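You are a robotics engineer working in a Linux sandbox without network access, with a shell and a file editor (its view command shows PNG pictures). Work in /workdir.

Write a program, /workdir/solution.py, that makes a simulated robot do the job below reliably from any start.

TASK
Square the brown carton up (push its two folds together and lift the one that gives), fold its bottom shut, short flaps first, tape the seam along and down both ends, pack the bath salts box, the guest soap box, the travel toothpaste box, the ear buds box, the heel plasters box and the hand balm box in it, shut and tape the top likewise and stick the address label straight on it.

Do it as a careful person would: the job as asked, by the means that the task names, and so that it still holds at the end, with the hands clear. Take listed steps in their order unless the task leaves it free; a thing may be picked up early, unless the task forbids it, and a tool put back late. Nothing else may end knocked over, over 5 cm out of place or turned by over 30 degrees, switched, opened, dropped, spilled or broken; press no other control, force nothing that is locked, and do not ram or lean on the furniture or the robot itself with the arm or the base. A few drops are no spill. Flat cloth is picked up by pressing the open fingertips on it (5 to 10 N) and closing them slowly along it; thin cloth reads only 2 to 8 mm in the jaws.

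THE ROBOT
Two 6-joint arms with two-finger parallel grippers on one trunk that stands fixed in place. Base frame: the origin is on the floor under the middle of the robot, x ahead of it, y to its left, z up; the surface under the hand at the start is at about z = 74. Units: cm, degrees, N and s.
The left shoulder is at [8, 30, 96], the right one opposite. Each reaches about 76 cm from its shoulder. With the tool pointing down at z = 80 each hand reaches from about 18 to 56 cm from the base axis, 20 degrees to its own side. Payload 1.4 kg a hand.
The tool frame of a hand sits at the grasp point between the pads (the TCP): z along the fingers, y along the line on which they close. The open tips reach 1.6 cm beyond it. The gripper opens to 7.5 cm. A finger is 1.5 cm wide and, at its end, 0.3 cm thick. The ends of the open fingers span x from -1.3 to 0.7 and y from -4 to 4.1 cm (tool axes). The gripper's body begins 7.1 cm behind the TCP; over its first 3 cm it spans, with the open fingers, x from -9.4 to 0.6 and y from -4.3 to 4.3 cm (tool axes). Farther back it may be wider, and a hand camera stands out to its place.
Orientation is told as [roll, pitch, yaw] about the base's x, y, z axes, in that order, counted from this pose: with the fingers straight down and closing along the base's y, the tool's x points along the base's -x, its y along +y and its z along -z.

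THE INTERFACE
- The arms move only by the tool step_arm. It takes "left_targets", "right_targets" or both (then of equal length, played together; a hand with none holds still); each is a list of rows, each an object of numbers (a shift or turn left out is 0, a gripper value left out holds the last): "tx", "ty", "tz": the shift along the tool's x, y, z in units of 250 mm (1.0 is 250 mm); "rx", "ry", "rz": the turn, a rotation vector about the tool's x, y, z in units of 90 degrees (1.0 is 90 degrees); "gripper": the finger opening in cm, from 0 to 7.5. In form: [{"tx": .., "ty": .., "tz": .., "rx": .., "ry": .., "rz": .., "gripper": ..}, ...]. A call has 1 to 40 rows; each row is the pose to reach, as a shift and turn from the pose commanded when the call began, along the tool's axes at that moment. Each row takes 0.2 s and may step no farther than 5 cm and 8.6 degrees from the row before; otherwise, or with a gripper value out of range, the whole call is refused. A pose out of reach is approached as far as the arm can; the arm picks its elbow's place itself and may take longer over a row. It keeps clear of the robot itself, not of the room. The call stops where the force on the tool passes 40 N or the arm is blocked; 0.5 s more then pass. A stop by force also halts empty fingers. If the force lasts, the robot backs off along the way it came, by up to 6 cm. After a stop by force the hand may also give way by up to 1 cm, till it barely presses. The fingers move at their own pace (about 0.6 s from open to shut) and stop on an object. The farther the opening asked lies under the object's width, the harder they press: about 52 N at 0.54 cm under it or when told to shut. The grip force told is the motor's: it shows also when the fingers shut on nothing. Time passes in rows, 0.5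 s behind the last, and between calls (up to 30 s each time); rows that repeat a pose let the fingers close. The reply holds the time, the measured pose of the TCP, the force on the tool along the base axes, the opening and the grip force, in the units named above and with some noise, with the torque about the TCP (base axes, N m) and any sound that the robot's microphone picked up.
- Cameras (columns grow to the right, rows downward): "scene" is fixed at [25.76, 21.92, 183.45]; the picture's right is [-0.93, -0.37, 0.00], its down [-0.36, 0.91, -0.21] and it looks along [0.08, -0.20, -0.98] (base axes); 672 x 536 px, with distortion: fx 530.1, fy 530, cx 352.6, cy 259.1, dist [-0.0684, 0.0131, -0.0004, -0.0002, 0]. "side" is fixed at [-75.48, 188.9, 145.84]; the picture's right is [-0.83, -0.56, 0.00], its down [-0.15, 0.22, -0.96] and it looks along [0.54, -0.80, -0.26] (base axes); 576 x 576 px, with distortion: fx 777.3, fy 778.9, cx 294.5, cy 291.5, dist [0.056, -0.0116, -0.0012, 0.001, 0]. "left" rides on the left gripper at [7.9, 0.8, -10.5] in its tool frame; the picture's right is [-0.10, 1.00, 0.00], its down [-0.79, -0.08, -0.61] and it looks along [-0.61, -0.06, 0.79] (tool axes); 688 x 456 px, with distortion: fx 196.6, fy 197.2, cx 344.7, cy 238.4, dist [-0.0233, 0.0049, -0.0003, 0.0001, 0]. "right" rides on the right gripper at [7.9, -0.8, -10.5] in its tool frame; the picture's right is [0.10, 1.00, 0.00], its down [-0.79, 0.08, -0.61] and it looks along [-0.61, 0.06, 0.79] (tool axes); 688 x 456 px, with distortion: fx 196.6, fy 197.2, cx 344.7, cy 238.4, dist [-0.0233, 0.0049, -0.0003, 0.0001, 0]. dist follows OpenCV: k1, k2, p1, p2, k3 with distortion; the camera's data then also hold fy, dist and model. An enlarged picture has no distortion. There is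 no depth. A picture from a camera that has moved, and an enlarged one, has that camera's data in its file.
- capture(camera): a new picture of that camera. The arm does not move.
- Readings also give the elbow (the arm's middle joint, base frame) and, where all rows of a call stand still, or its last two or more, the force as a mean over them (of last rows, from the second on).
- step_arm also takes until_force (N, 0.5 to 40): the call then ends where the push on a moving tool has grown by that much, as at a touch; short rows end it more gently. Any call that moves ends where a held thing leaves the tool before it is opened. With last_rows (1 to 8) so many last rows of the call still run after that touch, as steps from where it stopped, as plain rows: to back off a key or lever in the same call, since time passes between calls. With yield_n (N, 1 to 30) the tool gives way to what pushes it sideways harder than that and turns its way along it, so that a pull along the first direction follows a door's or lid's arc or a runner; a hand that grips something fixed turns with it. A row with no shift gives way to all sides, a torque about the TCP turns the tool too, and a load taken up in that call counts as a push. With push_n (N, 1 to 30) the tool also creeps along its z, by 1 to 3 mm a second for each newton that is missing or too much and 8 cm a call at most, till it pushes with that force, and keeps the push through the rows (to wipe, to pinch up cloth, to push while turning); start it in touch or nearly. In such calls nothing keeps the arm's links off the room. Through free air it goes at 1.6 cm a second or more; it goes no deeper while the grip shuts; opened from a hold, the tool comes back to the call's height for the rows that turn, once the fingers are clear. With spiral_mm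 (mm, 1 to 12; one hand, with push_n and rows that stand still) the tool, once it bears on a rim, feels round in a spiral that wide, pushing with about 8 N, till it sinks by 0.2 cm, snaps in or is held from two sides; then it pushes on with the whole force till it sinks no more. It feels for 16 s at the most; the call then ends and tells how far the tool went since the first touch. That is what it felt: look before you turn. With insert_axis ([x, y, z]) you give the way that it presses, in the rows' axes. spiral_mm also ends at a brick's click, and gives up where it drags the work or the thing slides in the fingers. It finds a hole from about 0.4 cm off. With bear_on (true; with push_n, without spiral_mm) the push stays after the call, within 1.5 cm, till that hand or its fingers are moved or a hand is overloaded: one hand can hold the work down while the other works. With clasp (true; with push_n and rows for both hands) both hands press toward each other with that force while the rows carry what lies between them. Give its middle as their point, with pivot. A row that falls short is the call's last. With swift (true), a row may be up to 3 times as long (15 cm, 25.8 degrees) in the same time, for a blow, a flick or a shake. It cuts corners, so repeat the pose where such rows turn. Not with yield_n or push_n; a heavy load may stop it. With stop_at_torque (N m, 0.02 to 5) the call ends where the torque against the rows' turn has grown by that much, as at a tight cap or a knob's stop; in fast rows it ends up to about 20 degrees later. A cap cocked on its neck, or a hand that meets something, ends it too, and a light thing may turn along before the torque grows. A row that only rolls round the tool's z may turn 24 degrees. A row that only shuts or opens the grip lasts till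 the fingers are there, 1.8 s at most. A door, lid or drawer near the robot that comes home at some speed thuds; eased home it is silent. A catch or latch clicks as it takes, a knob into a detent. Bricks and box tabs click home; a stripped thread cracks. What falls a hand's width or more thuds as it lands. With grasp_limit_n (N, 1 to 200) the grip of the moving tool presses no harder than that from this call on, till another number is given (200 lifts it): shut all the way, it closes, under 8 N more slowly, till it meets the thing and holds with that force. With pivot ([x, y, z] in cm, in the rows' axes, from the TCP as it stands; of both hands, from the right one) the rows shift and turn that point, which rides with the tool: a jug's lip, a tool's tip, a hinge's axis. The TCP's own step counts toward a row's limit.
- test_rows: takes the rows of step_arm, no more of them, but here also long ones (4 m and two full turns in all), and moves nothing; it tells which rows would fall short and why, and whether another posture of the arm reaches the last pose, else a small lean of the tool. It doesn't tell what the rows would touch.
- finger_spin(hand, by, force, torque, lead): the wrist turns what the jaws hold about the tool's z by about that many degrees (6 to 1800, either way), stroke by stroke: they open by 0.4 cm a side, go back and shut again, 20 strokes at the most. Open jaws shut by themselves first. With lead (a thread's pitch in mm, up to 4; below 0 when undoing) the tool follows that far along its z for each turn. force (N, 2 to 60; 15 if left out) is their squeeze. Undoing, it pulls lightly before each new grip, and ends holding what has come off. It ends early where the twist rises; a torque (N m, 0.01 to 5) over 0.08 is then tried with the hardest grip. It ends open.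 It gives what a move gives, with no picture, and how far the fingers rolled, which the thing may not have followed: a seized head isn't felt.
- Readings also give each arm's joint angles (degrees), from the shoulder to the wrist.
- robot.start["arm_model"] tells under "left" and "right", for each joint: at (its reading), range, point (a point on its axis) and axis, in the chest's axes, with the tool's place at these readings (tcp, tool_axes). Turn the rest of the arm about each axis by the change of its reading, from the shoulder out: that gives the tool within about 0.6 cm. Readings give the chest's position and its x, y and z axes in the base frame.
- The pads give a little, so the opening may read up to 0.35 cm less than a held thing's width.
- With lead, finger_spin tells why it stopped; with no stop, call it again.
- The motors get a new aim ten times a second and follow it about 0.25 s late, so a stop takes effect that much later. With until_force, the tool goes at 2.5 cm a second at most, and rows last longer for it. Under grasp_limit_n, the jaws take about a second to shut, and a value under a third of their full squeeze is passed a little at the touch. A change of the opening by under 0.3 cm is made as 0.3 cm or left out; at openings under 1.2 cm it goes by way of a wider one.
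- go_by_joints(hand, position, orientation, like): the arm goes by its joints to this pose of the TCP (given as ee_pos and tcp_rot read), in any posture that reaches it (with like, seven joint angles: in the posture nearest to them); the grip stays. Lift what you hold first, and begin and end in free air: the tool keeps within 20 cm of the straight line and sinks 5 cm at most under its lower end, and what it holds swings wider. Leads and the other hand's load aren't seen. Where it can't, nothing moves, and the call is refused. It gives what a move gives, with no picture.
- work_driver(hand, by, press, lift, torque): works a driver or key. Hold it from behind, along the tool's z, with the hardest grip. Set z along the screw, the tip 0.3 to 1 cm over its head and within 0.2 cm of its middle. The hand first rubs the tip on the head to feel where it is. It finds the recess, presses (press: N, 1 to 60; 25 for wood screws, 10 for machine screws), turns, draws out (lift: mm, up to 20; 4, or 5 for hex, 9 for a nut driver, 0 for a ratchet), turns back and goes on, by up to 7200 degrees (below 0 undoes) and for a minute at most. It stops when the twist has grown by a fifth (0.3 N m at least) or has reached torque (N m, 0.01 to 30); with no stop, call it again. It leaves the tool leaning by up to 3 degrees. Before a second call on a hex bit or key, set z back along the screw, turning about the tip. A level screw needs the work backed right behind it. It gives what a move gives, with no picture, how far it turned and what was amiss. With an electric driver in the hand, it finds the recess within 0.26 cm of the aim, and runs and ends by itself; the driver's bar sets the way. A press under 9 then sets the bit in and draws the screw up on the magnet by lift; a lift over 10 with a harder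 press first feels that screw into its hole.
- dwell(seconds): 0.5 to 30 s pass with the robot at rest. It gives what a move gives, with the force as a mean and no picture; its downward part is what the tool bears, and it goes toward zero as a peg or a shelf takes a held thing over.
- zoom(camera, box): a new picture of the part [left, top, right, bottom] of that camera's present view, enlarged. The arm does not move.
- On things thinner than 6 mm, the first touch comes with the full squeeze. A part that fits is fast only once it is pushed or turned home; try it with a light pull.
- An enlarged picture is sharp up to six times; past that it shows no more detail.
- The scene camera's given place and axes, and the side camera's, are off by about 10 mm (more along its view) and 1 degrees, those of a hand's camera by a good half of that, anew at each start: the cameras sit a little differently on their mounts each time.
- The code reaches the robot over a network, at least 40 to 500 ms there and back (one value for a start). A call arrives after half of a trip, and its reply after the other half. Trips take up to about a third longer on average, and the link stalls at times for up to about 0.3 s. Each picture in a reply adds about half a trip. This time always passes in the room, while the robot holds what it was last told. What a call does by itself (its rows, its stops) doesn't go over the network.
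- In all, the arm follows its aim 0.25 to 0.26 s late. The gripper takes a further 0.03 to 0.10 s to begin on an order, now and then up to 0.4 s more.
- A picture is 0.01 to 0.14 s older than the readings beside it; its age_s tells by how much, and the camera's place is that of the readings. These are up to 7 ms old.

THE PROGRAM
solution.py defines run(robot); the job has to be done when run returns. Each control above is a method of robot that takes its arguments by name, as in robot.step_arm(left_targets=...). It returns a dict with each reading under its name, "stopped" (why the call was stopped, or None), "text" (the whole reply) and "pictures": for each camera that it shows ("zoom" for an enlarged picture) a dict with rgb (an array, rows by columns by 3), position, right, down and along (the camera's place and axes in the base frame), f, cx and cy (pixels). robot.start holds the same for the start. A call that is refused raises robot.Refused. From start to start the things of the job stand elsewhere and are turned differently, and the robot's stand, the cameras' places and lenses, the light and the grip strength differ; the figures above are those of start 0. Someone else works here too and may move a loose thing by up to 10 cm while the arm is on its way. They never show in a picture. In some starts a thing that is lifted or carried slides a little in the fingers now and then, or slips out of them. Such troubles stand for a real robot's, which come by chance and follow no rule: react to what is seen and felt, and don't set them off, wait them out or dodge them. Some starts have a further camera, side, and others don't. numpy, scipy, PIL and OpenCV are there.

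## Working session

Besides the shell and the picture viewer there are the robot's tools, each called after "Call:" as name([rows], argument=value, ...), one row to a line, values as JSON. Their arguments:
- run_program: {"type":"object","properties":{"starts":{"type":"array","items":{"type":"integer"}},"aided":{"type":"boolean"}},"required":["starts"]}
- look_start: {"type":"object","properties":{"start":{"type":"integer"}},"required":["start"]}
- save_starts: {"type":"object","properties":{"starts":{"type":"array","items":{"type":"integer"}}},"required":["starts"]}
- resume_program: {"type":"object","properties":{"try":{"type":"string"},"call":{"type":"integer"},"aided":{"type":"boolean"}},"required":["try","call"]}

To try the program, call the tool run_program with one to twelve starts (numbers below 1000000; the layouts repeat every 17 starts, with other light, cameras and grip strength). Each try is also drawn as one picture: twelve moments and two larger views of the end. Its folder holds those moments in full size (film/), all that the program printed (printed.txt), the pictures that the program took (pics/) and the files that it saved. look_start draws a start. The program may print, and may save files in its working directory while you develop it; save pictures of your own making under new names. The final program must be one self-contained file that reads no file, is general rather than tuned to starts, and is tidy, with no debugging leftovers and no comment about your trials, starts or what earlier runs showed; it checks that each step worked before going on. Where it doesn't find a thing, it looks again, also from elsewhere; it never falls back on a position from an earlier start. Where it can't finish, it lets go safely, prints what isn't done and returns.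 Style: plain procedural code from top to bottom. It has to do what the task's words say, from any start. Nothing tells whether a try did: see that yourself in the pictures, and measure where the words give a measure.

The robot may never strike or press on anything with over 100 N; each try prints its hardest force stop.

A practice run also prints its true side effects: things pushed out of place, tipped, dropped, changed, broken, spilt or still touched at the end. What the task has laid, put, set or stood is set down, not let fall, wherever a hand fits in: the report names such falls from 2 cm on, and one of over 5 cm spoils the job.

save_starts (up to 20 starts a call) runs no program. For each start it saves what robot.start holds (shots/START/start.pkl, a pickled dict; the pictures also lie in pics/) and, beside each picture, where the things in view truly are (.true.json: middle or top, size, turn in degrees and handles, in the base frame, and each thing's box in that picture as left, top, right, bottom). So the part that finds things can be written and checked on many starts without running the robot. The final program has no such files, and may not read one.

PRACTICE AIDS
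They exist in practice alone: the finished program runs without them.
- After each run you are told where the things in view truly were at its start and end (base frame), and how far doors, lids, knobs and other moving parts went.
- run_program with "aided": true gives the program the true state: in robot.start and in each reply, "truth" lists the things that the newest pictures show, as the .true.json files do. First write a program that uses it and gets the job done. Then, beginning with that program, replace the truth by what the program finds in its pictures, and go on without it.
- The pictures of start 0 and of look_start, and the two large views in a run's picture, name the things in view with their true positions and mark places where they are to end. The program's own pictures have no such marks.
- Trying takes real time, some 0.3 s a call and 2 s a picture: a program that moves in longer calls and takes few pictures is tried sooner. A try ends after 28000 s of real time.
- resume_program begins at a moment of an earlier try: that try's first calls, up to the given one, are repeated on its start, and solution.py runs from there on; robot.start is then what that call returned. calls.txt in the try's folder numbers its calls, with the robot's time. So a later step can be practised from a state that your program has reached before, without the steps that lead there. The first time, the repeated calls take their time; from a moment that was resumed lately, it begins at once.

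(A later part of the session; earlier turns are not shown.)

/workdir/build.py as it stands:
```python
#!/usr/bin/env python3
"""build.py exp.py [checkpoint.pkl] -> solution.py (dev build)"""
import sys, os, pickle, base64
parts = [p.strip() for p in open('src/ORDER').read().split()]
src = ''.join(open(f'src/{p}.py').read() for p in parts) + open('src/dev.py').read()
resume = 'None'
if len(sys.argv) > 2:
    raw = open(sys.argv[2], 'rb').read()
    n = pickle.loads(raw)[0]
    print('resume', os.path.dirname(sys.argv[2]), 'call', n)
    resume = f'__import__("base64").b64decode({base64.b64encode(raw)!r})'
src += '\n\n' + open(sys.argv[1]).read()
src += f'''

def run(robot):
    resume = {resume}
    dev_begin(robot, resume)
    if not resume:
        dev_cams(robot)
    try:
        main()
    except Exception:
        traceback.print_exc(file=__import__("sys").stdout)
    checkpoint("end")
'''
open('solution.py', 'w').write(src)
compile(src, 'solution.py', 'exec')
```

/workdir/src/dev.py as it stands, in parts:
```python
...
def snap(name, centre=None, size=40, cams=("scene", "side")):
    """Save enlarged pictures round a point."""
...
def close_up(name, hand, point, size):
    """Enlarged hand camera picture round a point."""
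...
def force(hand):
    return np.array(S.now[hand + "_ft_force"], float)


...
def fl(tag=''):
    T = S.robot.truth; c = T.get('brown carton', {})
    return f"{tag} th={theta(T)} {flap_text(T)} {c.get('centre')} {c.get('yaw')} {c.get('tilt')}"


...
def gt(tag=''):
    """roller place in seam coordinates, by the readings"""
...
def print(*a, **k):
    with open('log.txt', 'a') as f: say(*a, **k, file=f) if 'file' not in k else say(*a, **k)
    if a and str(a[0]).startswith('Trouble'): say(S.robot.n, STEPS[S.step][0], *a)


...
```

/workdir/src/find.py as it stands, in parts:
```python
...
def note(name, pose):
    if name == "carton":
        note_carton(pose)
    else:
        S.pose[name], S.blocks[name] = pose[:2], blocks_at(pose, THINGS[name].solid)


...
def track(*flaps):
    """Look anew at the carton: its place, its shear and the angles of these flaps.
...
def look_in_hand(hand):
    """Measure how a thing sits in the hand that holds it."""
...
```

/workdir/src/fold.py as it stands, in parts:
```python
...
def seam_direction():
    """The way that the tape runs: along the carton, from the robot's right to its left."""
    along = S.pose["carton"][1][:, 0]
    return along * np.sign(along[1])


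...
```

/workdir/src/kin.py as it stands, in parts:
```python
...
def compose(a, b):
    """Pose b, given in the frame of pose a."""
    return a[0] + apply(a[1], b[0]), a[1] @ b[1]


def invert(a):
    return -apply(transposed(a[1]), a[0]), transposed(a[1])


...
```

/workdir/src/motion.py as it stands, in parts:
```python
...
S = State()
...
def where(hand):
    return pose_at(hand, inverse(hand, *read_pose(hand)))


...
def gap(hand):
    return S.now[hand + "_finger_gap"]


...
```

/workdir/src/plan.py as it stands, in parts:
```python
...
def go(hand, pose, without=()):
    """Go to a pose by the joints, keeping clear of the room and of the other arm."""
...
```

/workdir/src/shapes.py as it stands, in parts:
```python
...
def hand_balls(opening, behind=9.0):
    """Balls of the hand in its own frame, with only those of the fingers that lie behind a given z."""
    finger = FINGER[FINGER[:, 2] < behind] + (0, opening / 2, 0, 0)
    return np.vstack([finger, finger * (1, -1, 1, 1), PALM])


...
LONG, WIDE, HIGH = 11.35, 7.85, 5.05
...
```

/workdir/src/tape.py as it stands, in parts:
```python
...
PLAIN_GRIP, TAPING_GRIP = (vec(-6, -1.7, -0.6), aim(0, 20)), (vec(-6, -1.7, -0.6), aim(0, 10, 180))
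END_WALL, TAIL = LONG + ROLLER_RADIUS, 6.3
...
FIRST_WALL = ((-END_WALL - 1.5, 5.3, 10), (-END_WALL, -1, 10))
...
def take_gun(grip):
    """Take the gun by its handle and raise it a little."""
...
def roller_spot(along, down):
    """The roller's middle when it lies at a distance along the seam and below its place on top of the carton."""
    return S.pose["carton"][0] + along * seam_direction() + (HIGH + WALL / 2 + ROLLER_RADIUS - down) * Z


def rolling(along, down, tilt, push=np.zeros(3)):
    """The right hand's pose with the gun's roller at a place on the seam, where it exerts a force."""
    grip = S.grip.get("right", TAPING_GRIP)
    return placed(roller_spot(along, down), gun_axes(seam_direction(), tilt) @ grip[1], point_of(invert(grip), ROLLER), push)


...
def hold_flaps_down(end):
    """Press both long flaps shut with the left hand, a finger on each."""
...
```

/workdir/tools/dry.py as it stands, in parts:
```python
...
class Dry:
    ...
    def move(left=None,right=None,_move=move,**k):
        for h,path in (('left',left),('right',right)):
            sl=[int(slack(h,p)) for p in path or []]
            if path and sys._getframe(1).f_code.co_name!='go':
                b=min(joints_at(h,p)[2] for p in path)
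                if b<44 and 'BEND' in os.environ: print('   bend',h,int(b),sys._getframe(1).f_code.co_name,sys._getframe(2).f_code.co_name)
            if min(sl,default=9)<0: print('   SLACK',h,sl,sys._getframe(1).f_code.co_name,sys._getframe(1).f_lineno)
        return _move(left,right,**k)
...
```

```bash
cd /workdir && cat src/fold.py
```

```text
# ---------------------------------------------------------------- folding flaps

TIP_BALL = vec(-0.2, 0, 1.1)
FORK, SPREAD = 3.5, 6.5
BREAK_ANGLES = (0, 15, 30, 45, 60, 75, 90)
BREAK_REACH = (6.0, 6.0, 6.2, 6.3, 6.0, 5.6, 5.3)
INTO_PINCH, OVER_FLAP = -1.2 * Z, 3.0 * Z


def with_tip(pose, push, tip=TIP_BALL):
    """The same pose, pushing with the fingertips."""
    return placed(point_of(pose, tip), pose[1], tip, push)


def facing(face):
    pair = SHORT_FACES if face in SHORT_FACES else LONG_FACES
    return pair[face == pair[0]]


def outward(face):
    return S.pose["carton"][1] @ wall_frame(face, S.shear)[1]


def seam_direction():
    """The way that the tape runs: along the carton, from the robot's right to its left."""
    along = S.pose["carton"][1][:, 0]
    return along * np.sign(along[1])


def faces_for_hands(pair):
    """The face of a pair that lies on each hand's side."""
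    left = max(pair, key=lambda face: outward(face)[1])
    return {"left": left, "right": facing(left)}


def note_flaps(pair, end, angle):
    S.flaps.update({(face, end): angle for face in pair})
    note_carton(S.pose["carton"])


def flap_spot(face, end, angle, reach=None):
    """Where the middle of the fingertips lies when they touch a flap's outer face, and that face's normal."""
    pose = compose(S.pose["carton"], flap_frame(face, end, angle, S.shear))
    reach = np.interp(angle, BREAK_ANGLES, BREAK_REACH) if reach is None else reach
    return point_of(pose, vec(0, reach, 0.6 + WALL / 2)), pose[1][:, 2]


def folded_with(face, end):
    """A flap and those that it comes to lie on."""
    return [(face, end)] + [(short, end) for short in SHORT_FACES if face in LONG_FACES]


def flap_blocks(face, end, angle):
    return blocks_at(S.pose["carton"], [flap_block(face, end, angle, S.shear)])


def touches(hand, spot, normal, touched, blocks, rival, R=ORIENTATIONS, opening=0.0):
    """All poses with the fingertips at a spot on some blocks' face, and their margins."""
    R = R[R[:, :, 2] @ normal < -0.25]
    poses = spot - R @ TIP_BALL, R
    return poses, np.minimum(margin(hand, poses, hand_balls(opening, 1.0), blocks, rival),
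                             3 * clearance(moved(hand_balls(opening, -1.0), poses), touched))


def best_touch(hand, spot, normal, rival, shifts=()):
    """The pose that presses most squarely on a spot of the carton and leaves room, also for these shifts, and its margin."""
    poses, margins = touches(hand, spot, normal, room(), room(*CARTON_PARTS), rival)
    margins = np.minimum.reduce([margins] + [slack(hand, shifted(poses, by)) / 6 for by in (4 * normal, *shifts)])
    k = np.argmax(np.minimum(margins, 2.0) - poses[1][:, :, 2] @ normal)
    return pick(poses, k), margins[k]


def ghost(spot, out):
    """Balls about where a hand will be that reaches for a spot from outside and above."""
    return np.array([(*(spot + d * unit(out + 1.5 * Z)), d / 3) for d in (1, 4, 8, 12)])


def push_flap(hand, face, end, path, tip, holding):
    """Fold a flap as hard as it takes, while the other hand backs the light carton."""
    helper, out = other(hand), outward(face)
    push, held = 4.0 if face in SHORT_FACES else 6.0, where(helper)[0]
    for pose, angle in zip(path[1:], BREAK_ANGLES[1:]):
        normal = flap_spot(face, end, angle)[1]
        for _ in range(4):
            move(**{hand: [with_tip(pose, -push * normal, tip)], helper: [with_tip(holding, push * (normal @ out) * out)]}, step=1.0)
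            slid = (where(helper)[0] - held) @ out
            lag = (point_of(where(hand), tip) - point_of(pose, tip) - slid * out) @ normal + 0.08 * push
            push = np.clip(push + 1.8 * (lag - 0.4), 2.0, 18.0)
            if lag < 1.0:
                break


def fork_tip(flip):
    return vec(-0.2, flip * (FORK / 2 + 0.15), 1.3)


def fork_options(hand, face, end, angle, flip, rival, leans):
    """Poses in which the open fingers straddle a flap at this angle and the outer one's pad bears on it, and their margins."""
    slant, lean = grid(range(-60, 61, 6), leans)
    c, s = cos_sin(slant)
    R = S.pose["carton"][1] @ flap_frame(face, end, lean)[1] @ tool(vec(s, -c, 0), flip * Z)
    spot, normal = flap_spot(face, end, angle)
    poses = spot - 0.3 * normal - R @ fork_tip(flip), R
    margins = margin(hand, poses, hand_balls(FORK), room(*folded_with(face, end)), rival)
    return poses, margins if angle else np.minimum(margins, slack(hand, shifted(poses, OVER_FLAP)) / 6 + 0.5)


def plan_fork(hand, face, end, rival, first=(0,), later=range(-40, 1, 8)):
    """The pinch of a flap, the poses that fold it with the outer finger, and their least margin."""
    plans = [smoothest(hand, [fork_options(hand, face, end, angle, flip, rival, later if angle else first) for angle in BREAK_ANGLES])
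             for flip in (1, -1)]
    path, least = max(plans, key=lambda plan: plan[1])
    return shifted(path[0], (FORK / 2 - 0.15 - WALL / 2) * outward(face) + INTO_PINCH), path, least


def fork_flap(hand, face, end, path, holding):
    """Let go of a pinched flap and fold it."""
    fingers(**{hand: FORK})
    move(**{hand: path[:1]}, step=1.0)
    push_flap(hand, face, end, path, fork_tip(np.sign(path[0][1][:, 1] @ outward(face))), holding)


def plan_short_breaks(end):
    """The right hand's pinch of its short flap, each hand's poses that fold its flap, and the least margin."""
    faces = faces_for_hands(SHORT_FACES)
    rival = ghost(flap_spot(faces["right"], end, 0)[0], np.zeros(3))
    pinch, paths, margins = {}, {}, {}
    for hand in ("left", "right", "left"):
        pinch[hand], paths[hand], margins[hand] = plan_fork(hand, faces[hand], end, rival)
        rival = body_balls(hand, pinch[hand], hand_balls(0))
    return pinch["right"], paths, min(margins.values())


def break_short_flaps(end):
    """Fold the short flaps for the first time: the left one while the right one is pinched, which keeps the
    carton square, and the right one while the left hand backs the end wall."""
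    faces = faces_for_hands(SHORT_FACES)
    pinch, paths, least = plan_short_breaks(end)
    dbg("break short", least.round(1), *[desc(h, paths[h][k]) for h in HANDS for k in (0, -1)])
    stop, out = flap_spot(faces["left"], end, 0, -0.9)
    fingers(left=FORK, right=5)
    go("left", shifted(paths["left"][0], OVER_FLAP + out))
    go("right", shifted(pinch, OVER_FLAP - INTO_PINCH))
    stayed("carton")
    move([shifted(paths["left"][0], out)], [pinch], step=1.0)
    fingers(5, right=0)
    pinched("right")
    fork_flap("left", faces["left"], end, paths["left"], pinch)
    dbg(fl('left'))
    move(paths["left"][:2:-1] + [shifted(paths["left"][3], 3 * Z)], [pinch], step=1.5)
    note_flaps([faces["left"]], end, 45.0)
    backing, also = best_touch("left", stop, out, np.vstack([body_balls("right", pose, hand_balls(FORK)) for pose in paths["right"]]))
    dbg("backing", also, desc("left", backing))
    fingers(left=0)
    go("left", shifted(backing, 2.5 * out))
    move([backing], step=0.8)
    fork_flap("right", faces["right"], end, paths["right"], backing)
    dbg(fl('right'))
    move([backing, shifted(backing, 2.5 * out)], paths["right"][:2:-1] + [shifted(paths["right"][3], 3 * Z)], step=1.5)
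    note_flaps([faces["right"]], end, 45.0)


OVERBEND = (20, 55, 90, 120, 148)


def plan_overbend(end):
    """For each hand the poses that press its short flap deep into the carton, and the least margin."""
    faces = faces_for_hands(SHORT_FACES)
    blocks = room(*[(face, end) for face in SHORT_FACES])
    rivals = [ghost(flap_spot(faces["right"], end, angle)[0], outward(faces["right"])) for angle in OVERBEND]
    paths, margins = {}, {}
    for hand in 2 * HANDS:
        face = faces[hand]
        paths[hand], margins[hand] = smoothest(hand, [
            touches(hand, *flap_spot(face, end, angle, 5.0 + (angle < 60)), flap_blocks(face, end, max(angle, 40)), blocks, rival)
            for angle, rival in zip(OVERBEND, rivals)])
        rivals = [body_balls(hand, pose, hand_balls(0, 1.0)) for pose in paths[hand]]
    return paths, min(margins.values())


def overbend_short_flaps(end):
    """Press both short flaps in so far and so long that they spring back to about level."""
    faces = faces_for_hands(SHORT_FACES)
    paths, least = plan_overbend(end)
    dbg("overbend", least.round(1), *[desc(h, paths[h][k]) for h in HANDS for k in (0, -1)])
    fingers(left=0, right=0)
    for hand in HANDS:
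        go(hand, paths[hand][0])
    move(**{hand: [with_tip(pose, -min(3, angle / 30) * flap_spot(faces[hand], end, angle)[1])
                   for pose, angle in zip(paths[hand], OVERBEND)] for hand in HANDS}, step=1.0)
    rest(20)
    dbg(fl("held"))
    move(**{hand: paths[hand][::-1] for hand in HANDS}, step=1.5)
    note_flaps(SHORT_FACES, end, 90.0)


def side_touches(spot, normal, touched, blocks, rival):
    """The right hand touches a long side with both fingers, side by side, so that the carton cannot swivel."""
    R = aim(heading_of(seam_direction()) - 90, np.arange(30, 80, 5), np.zeros(10))
    return touches("right", spot, normal, touched, blocks, rival, R, SPREAD)


def plan_long_breaks(end):
    """The left hand's pinch and poses for the far flap, the right one's for the near flap and wall, and the least margin."""
    faces = faces_for_hands(LONG_FACES)
    far, near = faces["left"], faces["right"]
    stop, out = flap_spot(near, end, 0, -0.8)
    pinch, far_path, least = plan_fork("left", far, end, ghost(stop, 3 * out))
    rival = body_balls("left", pinch, hand_balls(0))
    _, near_path, also = plan_fork("right", near, end, rival, (-16, -24, -32), (-16, -24, -32))
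    blocks = room("walls", *folded_with(near, end))
    backing, third = smoothest("right", [side_touches(stop + d * out, out, room(), blocks, rival) for d in (2.5, 0)])
    return pinch, far_path, near_path, backing, min(least, also, third)


def break_long_flaps(end):
    """Fold each long flap down and hold it till its crease gives; they spring back about half way."""
    faces = faces_for_hands(LONG_FACES)
    pinch, far_path, near_path, backing, least = plan_long_breaks(end)
    dbg("break long", least.round(1), desc("left", pinch), desc("left", far_path[-1]), desc("right", near_path[0]), desc("right", near_path[-1]), desc("right", backing[1]))
    fingers(left=5, right=FORK)
    go("left", shifted(pinch, OVER_FLAP - INTO_PINCH))
    go("right", shifted(near_path[0], OVER_FLAP + outward(faces["right"])))
    stayed("carton")
    move([pinch], [shifted(near_path[0], outward(faces["right"]))], step=1.0)
    fingers(5, left=0)
    pinched("left")
    fork_flap("right", faces["right"], end, near_path, pinch)
    move([pinch], [with_tip(near_path[-1], -8 * Z)])
    rest(15)
    move(right=near_path[:0:-1], step=1.5)
    dbg(fl("back"))
    note_flaps([faces["right"]], end, 53.0)
    fingers(right=SPREAD)
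    go("right", backing[0])
    move(right=backing[1:], step=0.8)
    fork_flap("left", faces["left"], end, far_path[:5], backing[1])
    move([far_path[3], far_path[2], shifted(far_path[2], 4 * Z)], backing[::-1], step=1.5)
    note_flaps([faces["left"]], end, 37.0)


def pinches(depth, alongs=(0.0,)):
    """Ways to pinch a flap, in its own frame: anywhere along it, slanted within its plane and either way round."""
    along, slant, flip = grid(alongs, range(-60, 61, 6), (1, -1))
    c, s = cos_sin(slant)
    return vec(along, FLAP - depth, 0), tool(vec(s, -c, 0), vec(0, 0, flip))


def carry_by_short_flaps(end, target):
    """Pinch both short flaps, set the carton down at a pose and pull it square."""
    faces = faces_for_hands(SHORT_FACES)
    start, grips, paths = S.pose["carton"], pinches(1.3), {}
    flaps = lambda hand, t: compose(between(start, target, t), flap_frame(faces[hand], end, 0, S.shear + t * (91 - S.shear)))
    for hand in HANDS:
        own = [one for name, blocks in carton_parts(S.flaps).items() if name != (faces[hand], end) for one in blocks]
        first = compose(flaps(hand, 0), grips)
        margins = np.minimum.reduce([margin(hand, first, hand_balls(5), room((faces[hand], end))), slack(hand, shifted(first, OVER_FLAP - INTO_PINCH)) / 6,
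                             margin(hand, compose(flaps(hand, 1), grips), hand_balls(3), room(*CARTON_PARTS) + blocks_at(target, own))])
        k = np.argmax(np.minimum(margins, 2.5) - abs(grips[1][:, 0, 2]))
        paths[hand] = [shifted(compose(flaps(hand, t), pick(grips, k)), 0.5 * Z * (0 < t < 1)) for t in np.linspace(0, 1, 7)]
        dbg('carry', hand, margins[k])
    fingers(left=5, right=5)
    for hand in HANDS:
        go(hand, shifted(paths[hand][0], OVER_FLAP - INTO_PINCH))
    stayed("carton")
    move(**{hand: paths[hand][:1] for hand in HANDS}, step=1.0)
    fingers(5, left=0, right=0)
    pinched(*HANDS)
    move(**paths, step=1.0, hold=2)
    fingers(left=4, right=4)
    lift(OVER_FLAP - INTO_PINCH, *HANDS)
    note_carton(target, 90.0)


def angles_of(pair, end):
    return np.array([S.flaps.get((face, end), 0.0) for face in pair])


def look_at_flaps(pair, end):
    stand_by(*HANDS)
    track(*[(face, end) for face in pair])
    return angles_of(pair, end)


def fold_short_flaps(end):
    if angles_of(SHORT_FACES, end).min() < 25:
        break_short_flaps(end)
        look_at_flaps(SHORT_FACES, end)
    overbend_short_flaps(end)
    require(look_at_flaps(SHORT_FACES, end).min() > 72, "the short flaps do not stay down")
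```

```bash
cd /workdir && ls runs/099_start0 runs/099_start0/film | head -80 | tr '\n' ' '; sed -n '326,334p' runs/099_start0/calls.txt | cut -c1-300; cat src/shapes.py
```

```text
runs/099_start0: calls.txt ck_01.pkl ck_02.pkl ck_03.pkl ck_04.pkl ck_05.pkl ck_06.pkl ck_07.pkl ck_08.pkl ck_end.pkl film film.png log.txt pics printed.txt rec_0065_relocate.pkl rec_0069_relocate.pkl rec_0081_relocate.pkl rec_0084_relocate.pkl rec_0098_relocate.pkl rec_0101_relocate.pkl rec_0118_relocate.pkl rec_0122_track.pkl rec_0129_track.pkl rec_0147_track.pkl rec_0154_track.pkl rec_0166_track.pkl rec_0172_track.pkl rec_0182_track.pkl rec_0189_track.pkl rec_0200_track.pkl rec_0207_track.pkl rec_0239_track.pkl rec_0254_track.pkl rec_0260_track.pkl rec_0270_track.pkl rec_0277_track.pkl rec_0310_track.pkl rec_0312_relocate.pkl rec_0316_relocate.pkl rec_0323_hand.pkl rec_0325_track.pkl rec_0367_track.pkl rec_0371_track.pkl rec_0377_track.pkl rec_0384_relocate.pkl rec_0386_relocate.pkl rec_0390_relocate.pkl rec_0398_hand.pkl rec_0400_track.pkl rec_0435_track.pkl rec_0439_track.pkl rec_0445_track.pkl rec_0448_relocate.pkl rec_0452_relocate.pkl rec_0460_hand.pkl rec_0462_track.pkl rec_0497_track.pkl rec_0501_track.pkl rec_0507_track.pkl rec_0510_relocate.pkl rec_0514_relocate.pkl rec_0521_hand.pkl rec_0523_track.pkl rec_0558_track.pkl rec_0562_track.pkl rec_0568_track.pkl solution.py  runs/099_start0/film: 00_0s.png 01_47s.png 02_107s.png 03_189s.png 04_257s.png 05_390s.png 06_546s.png 07_773s.png 08_886s.png 326 754.8 s step_arm
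327 761.7 s step_arm
328 763.3 s step_arm
329 770.5 s step_arm
330 772.7 s step_arm
331 776.5 s step_arm
332 785.1 s step_arm
333 788.8 s step_arm
334 793.4 s step_arm


# ---------------------------------------------------------------- shapes and clearance

# Balls (x, y, z, radius) in the tool frame that cover a finger, y from its inner face, and the rest of the hand.
FINGER = np.array([
    (0.25, 0.15, 1.3, 0.3), (-0.6, 0.15, 1.3, 0.3), (0.2, 0.3, 0.2, 0.4), (-0.7, 0.3, 0.2, 0.4), (-1.6, 0.3, 0.2, 0.4),
    (0.1, 0.5, -1.2, 0.5), (-1.3, 0.5, -1.2, 0.5), (-2.7, 0.5, -1.2, 0.5), (-0.1, 0.8, -2.7, 0.75),
    (-2.0, 0.8, -2.7, 0.75), (-3.8, 0.8, -2.7, 0.75), (-0.3, 1.2, -4.3, 1.0), (-2.6, 1.2, -4.3, 1.0),
    (-4.9, 1.2, -4.3, 1.0), (-0.4, 1.7, -6.2, 1.1), (-2.5, 1.7, -6.2, 1.1), (-4.6, 1.7, -6.2, 1.1),
    (-6.6, 1.7, -6.0, 1.1), (-8.6, 1.7, -6.5, 1.1)])
PALM = np.array(
    [(x, y, -8.3, 1.3) for x in (-8.3, -5.7, -3.1, -0.5) for y in (-3.3, -1.1, 1.1, 3.3)]
    + [(-4.4, 0, -11.5, 3.0), (-4.4, 0, -14.5, 3.0), (-8.2, 0, -10.4, 1.8), (-4.4, 0, -17.0, 3.6)]
    + [(x, 0, -12.6, 0.8) for x in (-0.5, 1.0, 2.5, 4.0, 5.5, 7.0)] + [(8.5, 0, -12.1, 2.0)])
TIP = vec(-0.2, 0, 1.6)


def moved(balls, pose):
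    centres = pose[0][..., None, :] + balls[:, :3] @ transposed(pose[1])
    return np.concatenate([centres, np.broadcast_to(balls[:, 3:], centres.shape[:-1] + (1,))], -1)


def hand_balls(opening, behind=9.0):
    """Balls of the hand in its own frame, with only those of the fingers that lie behind a given z."""
    finger = FINGER[FINGER[:, 2] < behind] + (0, opening / 2, 0, 0)
    return np.vstack([finger, finger * (1, -1, 1, 1), PALM])


def arm_balls(hand, q):
    (shoulder, elbow, bend, wrist, centre, _), _ = arm_chain(hand, q)
    motor = centre + 6.5 * turn(Z, q[..., 0]) @ turn(Y, q[..., 1:4].sum(-1) - 180) @ X
    links = ((0.8 * shoulder + 0.2 * elbow, elbow, 4, 4.5), (elbow, bend, 1, 6.0), (elbow, elbow, 1, 7.5),
             (bend, wrist, 5, 4.2), (wrist, centre, 2, 3.9), (wrist, motor, 2, 3.1), (centre, motor, 2, 3.1))
    centres = np.stack([a + (b - a) * (k + 1) / n for a, b, n, _ in links for k in range(n)], -2)
    radii = np.array([[r] for _, _, n, r in links for _ in range(n)])
    return np.concatenate([centres, np.broadcast_to(radii, centres.shape[:-1] + (1,))], -1)


def body_balls(hand, pose, local):
    """Balls of the whole arm, from those that ride with its tool."""
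    return np.concatenate([moved(local, pose), arm_balls(hand, joints_at(hand, pose))], -2)


def block(centre, half, R=np.eye(3)):
    return np.asarray(centre, float), R, np.asarray(half, float)


def blocks_at(pose, blocks):
    return [(*compose(pose, one), one[2]) for one in blocks]


def clearance(balls, blocks):
    """The least distance between some balls and some blocks."""
    least = np.full(balls.shape[:-2], 99.0)
    points = balls[..., :3].reshape(-1, 3)
    low, high = points.min(0, initial=999), points.max(0, initial=-999)
    for centre, R, half in blocks:
        if (abs(centre - (low + high) / 2) < abs(R) @ half + (high - low) / 2 + 9).all():
            x, y, z = abs(R.T @ (points - centre).T) - half[:, None]
            outside = np.sqrt(np.maximum(x, 0) ** 2 + np.maximum(y, 0) ** 2 + np.maximum(z, 0) ** 2)
            distance = outside + np.minimum(np.maximum(x, np.maximum(y, z)), 0)
            least = np.minimum(least, (distance.reshape(balls.shape[:-1]) - balls[..., 3]).min(-1))
    return least


def apart(a, b):
    """The least distance between two sets of balls."""
    p, q = a[..., :3], b[..., :3]
    squares = (p * p).sum(-1)[..., None] + (q * q).sum(-1)[..., None, :] - 2 * p @ transposed(q)
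    return (np.sqrt(np.maximum(squares, 0)) - a[..., 3:] - b[..., None, :, 3]).min((-1, -2))


TABLE_TOP = block((70, 0, TABLE - 5), (55, 90, 5))
STAND = block((0, 0, 86.3), (18.5, 42.5, 3.2))
MAST = block((-2.5, 0, 125), (4, 4, 40))

# The carton's frame: x to its right wall, y to its front wall, z to its top. Its shear is 90 when square.
WALL = 0.35
LONG, WIDE, HIGH = 11.35, 7.85, 5.05
FLAP = 7.55
SHORT_FACES, LONG_FACES = ("left", "right"), ("back", "front")
ENDS = {"top": 1.0, "bottom": -1.0}


def wall_frame(face, shear=90.0):
    """A wall's middle and its outward normal in the carton's frame."""
    c, s = cos_sin(shear)
    sign = 1.0 if face in ("right", "front") else -1.0
    inner, out = ((LONG - WALL) * X, np.array([s, c, 0])) if face in SHORT_FACES else ((WIDE - WALL) * np.array([-c, s, 0]), Y)
    return sign * (inner + WALL / 2 * out), sign * out


def flap_frame(face, end, angle, shear=90.0):
    """A flap's pose in the carton's frame: x along its hinge, y to its free edge, z out of its outer face."""
    middle, out = wall_frame(face, shear)
    up = ENDS[end] * Z
    c, s = cos_sin(vec(angle))
    edge, normal = c * up - s * out, c * out + s * up
    return middle + up * (HIGH - WALL * (face in SHORT_FACES)), axes_of(np.cross(edge, normal), edge, normal)


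def flap_block(face, end, angle, shear=90.0):
    hinge, axes = flap_frame(face, end, angle, shear)
    return block(hinge + axes[:, 1] * FLAP / 2, (7.2 if face in SHORT_FACES else 10.7, FLAP / 2, WALL / 2), axes)


def carton_parts(flaps, shear=90.0):
    """Blocks of the walls and of each flap; flaps maps (face, end) to an angle from the wall's line."""
    parts = {"walls": []}
    for face in SHORT_FACES + LONG_FACES:
        middle, out = wall_frame(face, shear)
        half = (WIDE - WALL, HIGH - WALL, WALL / 2) if face in SHORT_FACES else (LONG - WALL, HIGH, WALL / 2)
        parts["walls"].append(block(middle, half, axes_of(np.cross(Z, out), Z, out)))
        for end in ENDS:
            parts[face, end] = [flap_block(face, end, flaps.get((face, end), 0.0), shear)]
    return parts


CARTON_PARTS = tuple(carton_parts({}))


def note_carton(pose, shear=None):
    S.pose["carton"], S.shear = pose[:2], shear or S.shear
    for name, blocks in carton_parts(S.flaps, S.shear).items():
        S.blocks[name] = blocks_at(pose, blocks)


def carton_state():
    return S.pose["carton"], S.shear, dict(S.flaps)


def suppose(state):
    pose, shear, S.flaps = state
    note_carton(pose, shear)


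def supposing(pose, judge, flaps={}):
    """What a function gives if the carton stands square at this pose, with some flaps at other angles."""
    before = carton_state()
    suppose((pose, 90.0, {**S.flaps, **flaps}))
    try:
        return judge()
    finally:
        suppose(before)


def on_table(pose, blocks):
    """The pose at the height where these blocks of it rest on the table."""
    places, axes, halves = map(np.array, zip(*blocks))
    return shifted(pose, (TABLE - (point_of(pose, places)[:, 2] - (abs(pose[1][2] @ axes) * halves).sum(1)).min()) * Z)


def standing(x, y, heading, end):
    """The carton's pose when it stands with this end up: on its open top flaps, or on its shut bottom."""
    along, top = toward(heading), ENDS[end] * Z
    return vec(x, y, TABLE + HIGH + (WALL / 2 if end == "top" else FLAP)), axes_of(along, np.cross(top, along), top)
```

```bash
cd /workdir && cat tools/ss.py; cat > exp/g1.py <<'EOF'
def main():
    end = 'bottom'
    take_gun(TAPING_GRIP)
    go("right", rolling(-3, -10, 20))
    look_in_hand("right")
    track()
    hold_flaps_down(end)
    print(fl('held'))
    ahead, down, low = 6 * seam_direction(), -6 * Z, FIRST_WALL[0][1]
    go("right", rolling(*FIRST_WALL[0]))
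    move(right=[rolling(-END_WALL, low, 10), rolling(-END_WALL, low, 10, ahead)], step=0.6, hold=3)
    spot = roller_spot(-LONG, 1.2)
    for k, p in enumerate([rolling(-END_WALL, 2.2, 10, ahead), rolling(-END_WALL, 2.2, 10), rolling(-END_WALL - 0.5, -1, 10), rolling(-10.2, -1, 10),
                rolling(-10.2, 0, 10), rolling(-10.2, 0, 10, down), rolling(-7, 0, 10, down), rolling(-3, 0, 10, down)]):
        move(right=[p], step=0.6)
        print(k, gt(), force('right'), fl())
        snap(f'{k}', spot, 20, ('scene', 'side'))
        close_up(f'{k}r', 'right', spot, 14)
EOF
python3 build.py exp/g1.py runs/099_start0/ck_08.pkl
```

```text
import sys,glob,numpy as np,cv2
from PIL import Image
run=sorted(glob.glob('/workdir/runs/*'))[-1] if len(sys.argv)<3 else sys.argv[2]
ims=[np.array(Image.open(f).convert('RGB')) for f in sorted(glob.glob(run+'/s_*.png'))]; cols=int(sys.argv[1])
H=max(i.shape[0] for i in ims); W=max(i.shape[1] for i in ims)
ims=[np.pad(i,((0,H-i.shape[0]),(0,W-i.shape[1]),(0,0))) for i in ims]; ims+=[np.zeros_like(ims[0])]*(-len(ims)%cols)
im=np.vstack([np.hstack(ims[k:k+cols]) for k in range(0,len(ims),cols)]); s=min(1,1500/im.shape[1],1500/im.shape[0])
Image.fromarray(cv2.resize(im,None,fx=s,fy=s,interpolation=cv2.INTER_AREA)).save('/workdir/tmp/a.png')
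resume runs/099_start0 call 310
```

Call:
resume_program(try="runs/099_start0", call=310, aided=true)

```text
start 0: the program ran to its end; ended at 798 s after 61 calls; force stops 0; side effects: parcel back bottom is still touched; parcel front bottom is still touched; parcel gun is still touched; picture: runs/100_start0/film.png
truly, at the start (base frame, cm): brown carton middle [39.8, 4.5, 74.2], turned -59.0 degrees; bath salts box middle [43.3, 26.3, 76.0], turned -60.0 degrees; brown carton inside top [36.0, 2.2, 81.8], turned -59.0 degrees; guest soap box middle [31.6, 27.5, 75.5], turned -6.0 degrees; travel toothpaste box middle [60.0, 16.1, 75.4], turned -26.0 degrees; ear buds box middle [63.2, 4.4, 75.9], turned 141.0 degrees; heel plasters box middle [38.9, 44.4, 75.2], turned 6.0 degrees; hand balm box middle [27.3, -25.2, 76.0], turned 65.0 degrees; address label middle [63.1, 33.4, 81.5], turned -91.0 degrees; brown carton left bottom flap middle [30.7, 3.1, 74.8], turned to 0.0 degrees (shut 90.0, open 0.0); brown carton front bottom flap middle [32.2, -0.1, 74.2], turned to 0.0 degrees (shut 90.0, open 0.0); brown carton left wall middle [38.0, 7.5, 74.8], turned to 2.0 degrees (shut 90.0, open 0.0); brown carton back bottom flap middle [40.0, -12.9, 75.1], turned to 0.0 degrees (shut 90.0, open 0.0); brown carton left top flap middle [45.3, 11.9, 74.8], turned to 0.0 degrees (shut 90.0, open 0.0); brown carton back wall middle [47.6, -8.3, 75.1], turned to 178.0 degrees (shut 90.0, open 0.0); brown carton front top flap middle [47.4, 9.1, 74.2], turned to 0.0 degrees (shut 90.0, open 0.0)
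truly, at the end (base frame, cm): brown carton middle [46.0, -14.3, 86.6], turned -26.0 degrees; bath salts box middle [51.5, 26.0, 76.0], turned -30.0 degrees; brown carton inside top [49.4, -7.5, 91.1], turned -26.0 degrees; guest soap box middle [31.6, 27.5, 75.5], turned -6.0 degrees; travel toothpaste box middle [55.5, 47.9, 75.4], turned 20.0 degrees; ear buds box middle [63.2, 20.2, 75.9], turned 170.0 degrees; heel plasters box middle [38.9, 44.4, 75.2], turned 6.0 degrees; hand balm box middle [27.3, -25.2, 76.0], turned 65.0 degrees; address label middle [63.1, 33.4, 81.5], turned -91.0 degrees; brown carton left bottom flap middle [43.0, -4.5, 91.3], turned to 90.5 degrees (shut 90.0, open 0.0); brown carton front bottom flap middle [47.7, -10.9, 91.7], turned to 90.3 degrees (shut 90.0, open 0.0); brown carton left wall middle [39.7, -2.6, 86.6], turned to 87.4 degrees (shut 90.0, open 0.0); brown carton back bottom flap middle [51.7, -4.3, 91.7], turned to 90.4 degrees (shut 90.0, open 0.0); red tape gun middle [55.7, -10.5, 108.0], turned -29.0 degrees; brown carton back wall middle [53.4, -0.9, 86.6], turned to 92.6 degrees (shut 90.0, open 0.0); brown carton right bottom flap middle [56.3, -10.7, 91.2], turned to 92.3 degrees (shut 90.0, open 0.0)
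truly, parts that move: brown carton left bottom flap turns from 90 (shut) to 0 (open) degrees: 0 at the start, -0.3 to 144.5 on the way, 90.5 at the end; brown carton front bottom flap turns from 90 (shut) to 0 (open) degrees: 0 at the start, -1.5 to 90.3 on the way, 90.3 at the end; brown carton left wall turns from 90 (shut) to 0 (open) degrees: 2 at the start, 2 to 135 on the way, 87.4 at the end; brown carton back bottom flap turns from 90 (shut) to 0 (open) degrees: 0 at the start, -12.2 to 90.4 on the way, 90.4 at the end; brown carton left top flap turns from 90 (shut) to 0 (open) degrees: 0 at the start, 0 to 4 on the way, 0.9 at the end; brown carton back wall turns from 90 (shut) to 0 (open) degrees: 178 at the start, 45 to 178 on the way, 92.6 at the end; brown carton front top flap turns from 90 (shut) to 0 (open) degrees: 0 at the start, 0 to 1.9 on the way, 1.8 at the end; brown carton back top flap turns from 90 (shut) to 0 (open) degrees: 0 at the start, -0.7 to 4 on the way, 0.8 at the end
```

```bash
cd /workdir && cut -c1-200 runs/100_start0/log.txt; python3 - <<'EOF'
from PIL import Image
import glob
W=Image.new('RGB',(1500,1000))
for j,k in enumerate((1,2,3,5)):
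    i=Image.open(f'runs/100_start0/s_{k}.png').convert('RGB'); i.thumbnail((750,250)); W.paste(i,(0,j*250))
    i=Image.open(f'runs/100_start0/s_{k}r.png').convert('RGB'); i.thumbnail((750,250)); W.paste(i,(760,j*250))
W.crop((0,0,1150,1000)).save('tmp/a.png')
EOF
```

```text
312 SEEN gun -0.1,0.2,-2 moved 0.1
316 SEEN gun -0.1,-0.1,0 moved 0.2
323 in hand fit 73.7
323 INHAND gun prior [-0.1 -0.1  0.4] seen [-0.2 -0.2  0.3] turned 1.8
325 TRACK true [49.7 -7.6 86.6] hd -26 up [ 0. -0. -1.] th 87 bb=32 fb=53 lb=89 rb=92 | prior (0.1,-0.1,-0.0) hd -0.1 sh 0 lb+7 rb+6 | seen (0.1,-0.1,-0.0) hd -0.2 sh 0 lb+7 rb+6 0.83
held th=87.4 bb=90 fb=90 lb=90 lt=1 [46.0, -14.3, 86.6] -26.0 90
  [call 332 heard: rip]
0  roller [-11.5   0.2  -3.5] b=8 C [46.0, -14.3, 86.6] -26.0 [ 0.3 -3.1 -8.1]  th=87.4 bb=90 fb=90 lb=90 lt=1 [46.0, -14.3, 86.6] -26.0 90
zoom failed [509, 0, 676, -585] -585 is not a number from 0 to 456
1  roller [-12.7   0.1  -2.7] b=9 C [46.0, -14.3, 86.6] -26.0 [-8.8 -0.3 -9.3]  th=87.4 bb=90 fb=90 lb=90 lt=1 [46.0, -14.3, 86.6] -26.0 90
zoom failed [701, 0, 688, -907] 701 is not a number from 0 to 688
2  roller [-12.9   0.2   1.1] b=10 C [46.0, -14.3, 86.6] -26.0 [-13.9   0.3 -10.8]  th=87.4 bb=90 fb=90 lb=90 lt=1 [46.0, -14.3, 86.6] -26.0 90
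zoom failed [7688, 0, 688, -20730] 7688 is not a number from 0 to 688
  [call 347 heard: rip]
3  roller [-9.8  0.   0.4] b=9 C [46.0, -14.3, 86.6] -26.0 [14.5 -0.1  1.9]  th=87.4 bb=90 fb=90 lb=90 lt=1 [46.0, -14.3, 86.6] -26.0 90
zoom failed [3338, 0, 688, -16264] 3338 is not a number from 0 to 688
4  roller [-10.2  -0.2   0.3] b=10 C [46.0, -14.3, 86.6] -26.0 [ 7.9 -1.3  0.4]  th=87.4 bb=90 fb=90 lb=90 lt=1 [46.0, -14.3, 86.6] -26.0 90
zoom failed [5191, 0, 688, -23345] 5191 is not a number from 0 to 688
5  roller [-10.2  -0.2   0. ] b=10 C [46.0, -14.3, 86.6] -26.0 [ 3.6 -0.6  5. ]  th=87.4 bb=90 fb=90 lb=90 lt=1 [46.0, -14.3, 86.6] -26.0 90
zoom failed [3739, 0, 688, -16516] 3739 is not a number from 0 to 688
6  roller [-8.1 -0.2  0.1] b=11 C [46.0, -14.3, 86.6] -26.0 [7.9 0.6 4.1]  th=87.4 bb=90 fb=90 lb=90 lt=1 [46.0, -14.3, 86.6] -26.0 90
zoom failed [2368, 0, 688, -22326] 2368 is not a number from 0 to 688
  [call 367 heard: rip, rip]
7  roller [-4.3 -0.1  0.1] b=12 C [46.0, -14.3, 86.6] -26.0 [ 4.1 -0.8  4.1]  th=87.4 bb=90 fb=90 lb=90 lt=1 [46.0, -14.3, 86.6] -26.0 90
zoom failed [0, 0, -5857, -63653] -5857 is not a number from 0 to 688
== checkpoint end at call 371 t=797.0
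```

View /workdir/tmp/a.png

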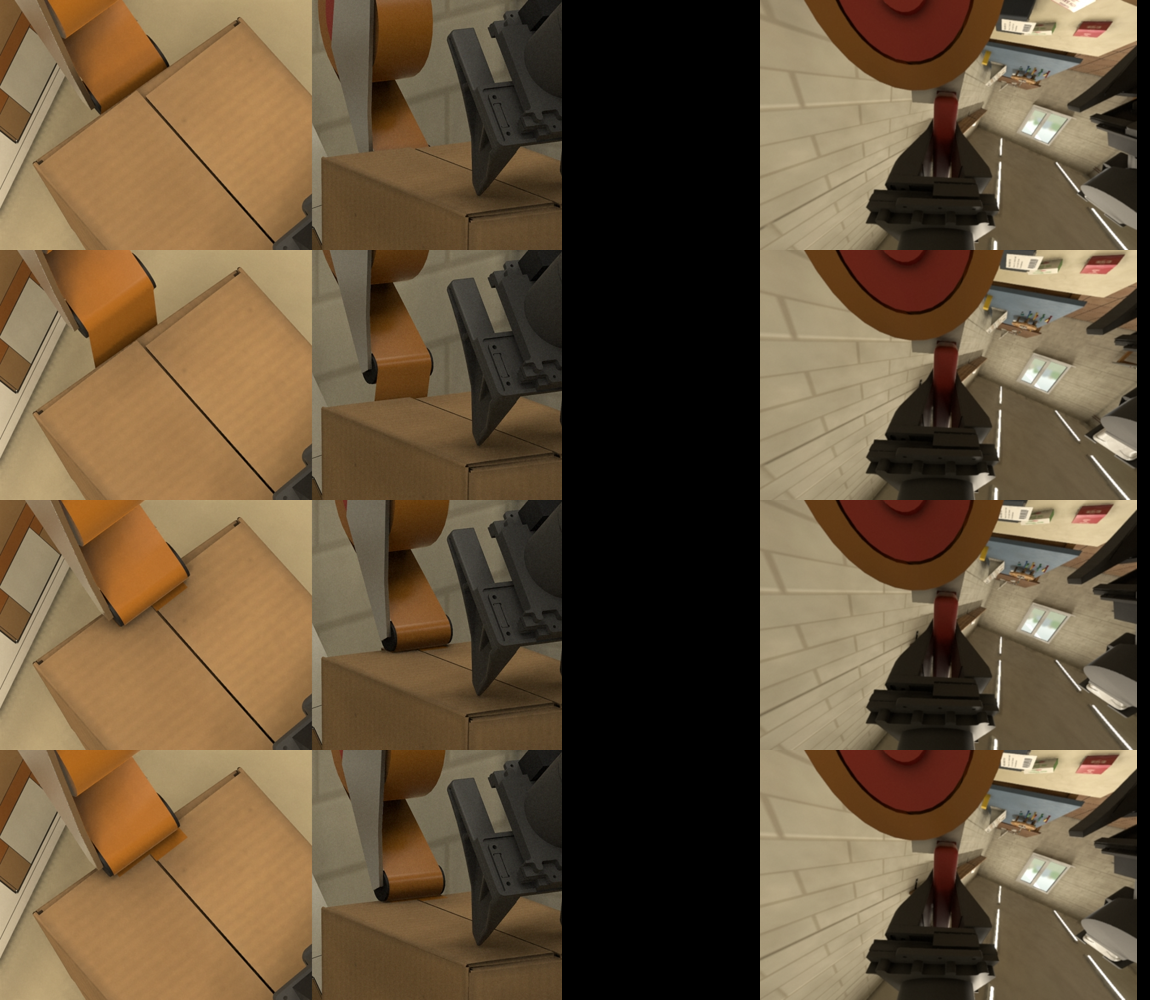

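```bash
cd /workdir && cat > exp/g1.py <<'EOF'
def main():
    end = 'bottom'
    take_gun(TAPING_GRIP)
    go("right", rolling(-3, -10, 20))
    look_in_hand("right")
    track()
    hold_flaps_down(end)
    print(fl('held'))
    ahead, down, low = 6 * seam_direction(), -6 * Z, FIRST_WALL[0][1]
    go("right", rolling(*FIRST_WALL[0]))
    print(gt('before'), force('right'))
    move(right=[rolling(-END_WALL, low, 10), rolling(-END_WALL, low, 10, ahead)], step=0.6, hold=3)
    print(gt('press'), force('right'))
    spot = roller_spot(-LONG, 1.2)
    move(right=[rolling(-END_WALL, 2.2, 10, ahead), rolling(-END_WALL, 2.2, 10), rolling(-END_WALL - 0.5, -1, 10), rolling(-10.2, -1, 10),
                rolling(-10.2, 0, 10)], step=0.6)
    print(gt(), force('right'), fl()); snap('0', spot, 20, ('scene', 'side'))
    move(right=[rolling(-10.2, 0, 10, down)], step=0.6)
    print(gt(), force('right'), fl()); snap('1', spot, 20, ('scene', 'side'))
EOF
python3 build.py exp/g1.py runs/099_start0/ck_08.pkl
```

```text
resume runs/099_start0 call 310
```

Call:
resume_program(try="runs/099_start0", call=310, aided=true)

```text
start 0: the program ran to its end; ended at 785 s after 27 calls; force stops 0; side effects: parcel back bottom is still touched; parcel front bottom is still touched; parcel gun is still touched; picture: runs/101_start0/film.png
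truly, at the start (base frame, cm): brown carton middle [39.8, 4.5, 74.2], turned -59.0 degrees; bath salts box middle [43.3, 26.3, 76.0], turned -60.0 degrees; brown carton inside top [36.0, 2.2, 81.8], turned -59.0 degrees; guest soap box middle [31.6, 27.5, 75.5], turned -6.0 degrees; travel toothpaste box middle [60.0, 16.1, 75.4], turned -26.0 degrees; ear buds box middle [63.2, 4.4, 75.9], turned 141.0 degrees; heel plasters box middle [38.9, 44.4, 75.2], turned 6.0 degrees; hand balm box middle [27.3, -25.2, 76.0], turned 65.0 degrees; address label middle [63.1, 33.4, 81.5], turned -91.0 degrees; brown carton left bottom flap middle [30.7, 3.1, 74.8], turned to 0.0 degrees (shut 90.0, open 0.0); brown carton front bottom flap middle [32.2, -0.1, 74.2], turned to 0.0 degrees (shut 90.0, open 0.0); brown carton left wall middle [38.0, 7.5, 74.8], turned to 2.0 degrees (shut 90.0, open 0.0); brown carton back bottom flap middle [40.0, -12.9, 75.1], turned to 0.0 degrees (shut 90.0, open 0.0); brown carton left top flap middle [45.3, 11.9, 74.8], turned to 0.0 degrees (shut 90.0, open 0.0); brown carton back wall middle [47.6, -8.3, 75.1], turned to 178.0 degrees (shut 90.0, open 0.0); brown carton front top flap middle [47.4, 9.1, 74.2], turned to 0.0 degrees (shut 90.0, open 0.0)
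truly, at the end (base frame, cm): brown carton middle [46.0, -14.3, 86.6], turned -26.0 degrees; bath salts box middle [51.5, 26.0, 76.0], turned -30.0 degrees; brown carton inside top [49.4, -7.4, 91.1], turned -26.0 degrees; guest soap box middle [31.6, 27.5, 75.5], turned -6.0 degrees; travel toothpaste box middle [55.5, 47.9, 75.4], turned 20.0 degrees; ear buds box middle [63.2, 20.2, 75.9], turned 170.0 degrees; heel plasters box middle [38.9, 44.4, 75.2], turned 6.0 degrees; hand balm box middle [27.3, -25.2, 76.0], turned 65.0 degrees; address label middle [63.1, 33.4, 81.5], turned -91.0 degrees; brown carton left bottom flap middle [43.0, -4.4, 91.3], turned to 90.4 degrees (shut 90.0, open 0.0); brown carton front bottom flap middle [47.7, -10.9, 91.7], turned to 90.3 degrees (shut 90.0, open 0.0); brown carton left wall middle [39.7, -2.6, 86.6], turned to 87.4 degrees (shut 90.0, open 0.0); brown carton back bottom flap middle [51.7, -4.3, 91.7], turned to 90.4 degrees (shut 90.0, open 0.0); red tape gun middle [61.5, -13.1, 107.9], turned -28.0 degrees; brown carton back wall middle [53.4, -0.8, 86.6], turned to 92.6 degrees (shut 90.0, open 0.0); brown carton right bottom flap middle [56.4, -10.7, 91.2], turned to 92.3 degrees (shut 90.0, open 0.0)
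truly, parts that move: brown carton left bottom flap turns from 90 (shut) to 0 (open) degrees: 0 at the start, 0 to 90.4 on the way, 90.4 at the end; brown carton front bottom flap turns from 90 (shut) to 0 (open) degrees: 0 at the start, 0 to 90.3 on the way, 90.3 at the end; brown carton left wall turns from 90 (shut) to 0 (open) degrees: 2 at the start, 2 to 87.4 on the way, 87.4 at the end; brown carton back bottom flap turns from 90 (shut) to 0 (open) degrees: 0 at the start, 0 to 90.4 on the way, 90.4 at the end; brown carton left top flap turns from 90 (shut) to 0 (open) degrees: 0 at the start, 0 to 0.9 on the way, 0.9 at the end; brown carton back wall turns from 90 (shut) to 0 (open) degrees: 178 at the start, 92.6 to 178 on the way, 92.6 at the end; brown carton front top flap turns from 90 (shut) to 0 (open) degrees: 0 at the start, 0 to 1.8 on the way, 1.8 at the end; brown carton right bottom flap turns from 90 (shut) to 0 (open) degrees: 92.3 at the start, 92.3 to 92.3 on the way, 92.3 at the end
```

```bash
cd /workdir && cut -c1-200 runs/101_start0/log.txt; python3 tools/ss.py 1
```

```text
312 SEEN gun -0.1,0.2,-2 moved 0.1
316 SEEN gun -0.1,-0.1,0 moved 0.2
323 in hand fit 66.7
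323 INHAND gun prior [-0.2 -0.4  0.3] seen [-0.2 -0.3  0.3] turned 3.2
325 TRACK true [49.7 -7.6 86.6] hd -26 up [ 0.  0. -1.] th 87 bb=32 fb=53 lb=89 rb=92 | prior (0.1,-0.1,-0.0) hd -0.2 sh 0 lb+7 rb+6 | seen (0.0,-0.1,-0.0) hd -0.2 sh 0 lb+7 rb+6 0.84
held th=87.4 bb=90 fb=90 lb=90 rb=92 [46.0, -14.3, 86.6] -26.0 90
before roller [-13.5  -0.   -5.1] b=9 C [46.0, -14.3, 86.6] -26.0 [ 2.4 -0.6 -0.1]
press roller [-11.4   0.3  -6.5] b=8 C [46.0, -14.3, 86.6] -26.0 [10.5 -3.6 -2.5]
  [call 332 heard: rip]
 roller [-10.3  -0.1   0.3] b=10 C [46.0, -14.3, 86.6] -26.0 [8.7 0.5 2.5]  th=87.4 bb=90 fb=90 lb=90 rb=92 [46.0, -14.3, 86.6] -26.0 90
  [call 335 heard: rip]
 roller [-10.3  -0.3  -0. ] b=10 C [46.0, -14.3, 86.6] -26.0 [ 2.9 -1.2  4.3]  th=87.4 bb=90 fb=90 lb=90 rb=92 [46.0, -14.3, 86.6] -26.0 90
== checkpoint end at call 337 t=785.1
```

```bash
cd /workdir && cat > exp/g2.py <<'EOF'
def main():
    S.now = S.robot.start
    S.grip['right'] = TAPING_GRIP
    spot = roller_spot(-LONG, 1.2)
    snap('0', spot + 4 * Z, 30, ('scene', 'side', 'right', 'left'))
    t = S.robot.truth.get('red tape gun'); G = compose(where('right'), invert(TAPING_GRIP))
    print(gt(), force('right'), fl(), t, G[0], gap('right'), S.now['right_grip_force'])
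    note('gun', G); S.held['right']='gun'; S.carried['right']=hand_balls(0); look_in_hand('right'); print(gt('seen'))
EOF
python3 build.py exp/g2.py runs/099_start0/ck_08.pkl
```

```text
resume runs/099_start0 call 310
```

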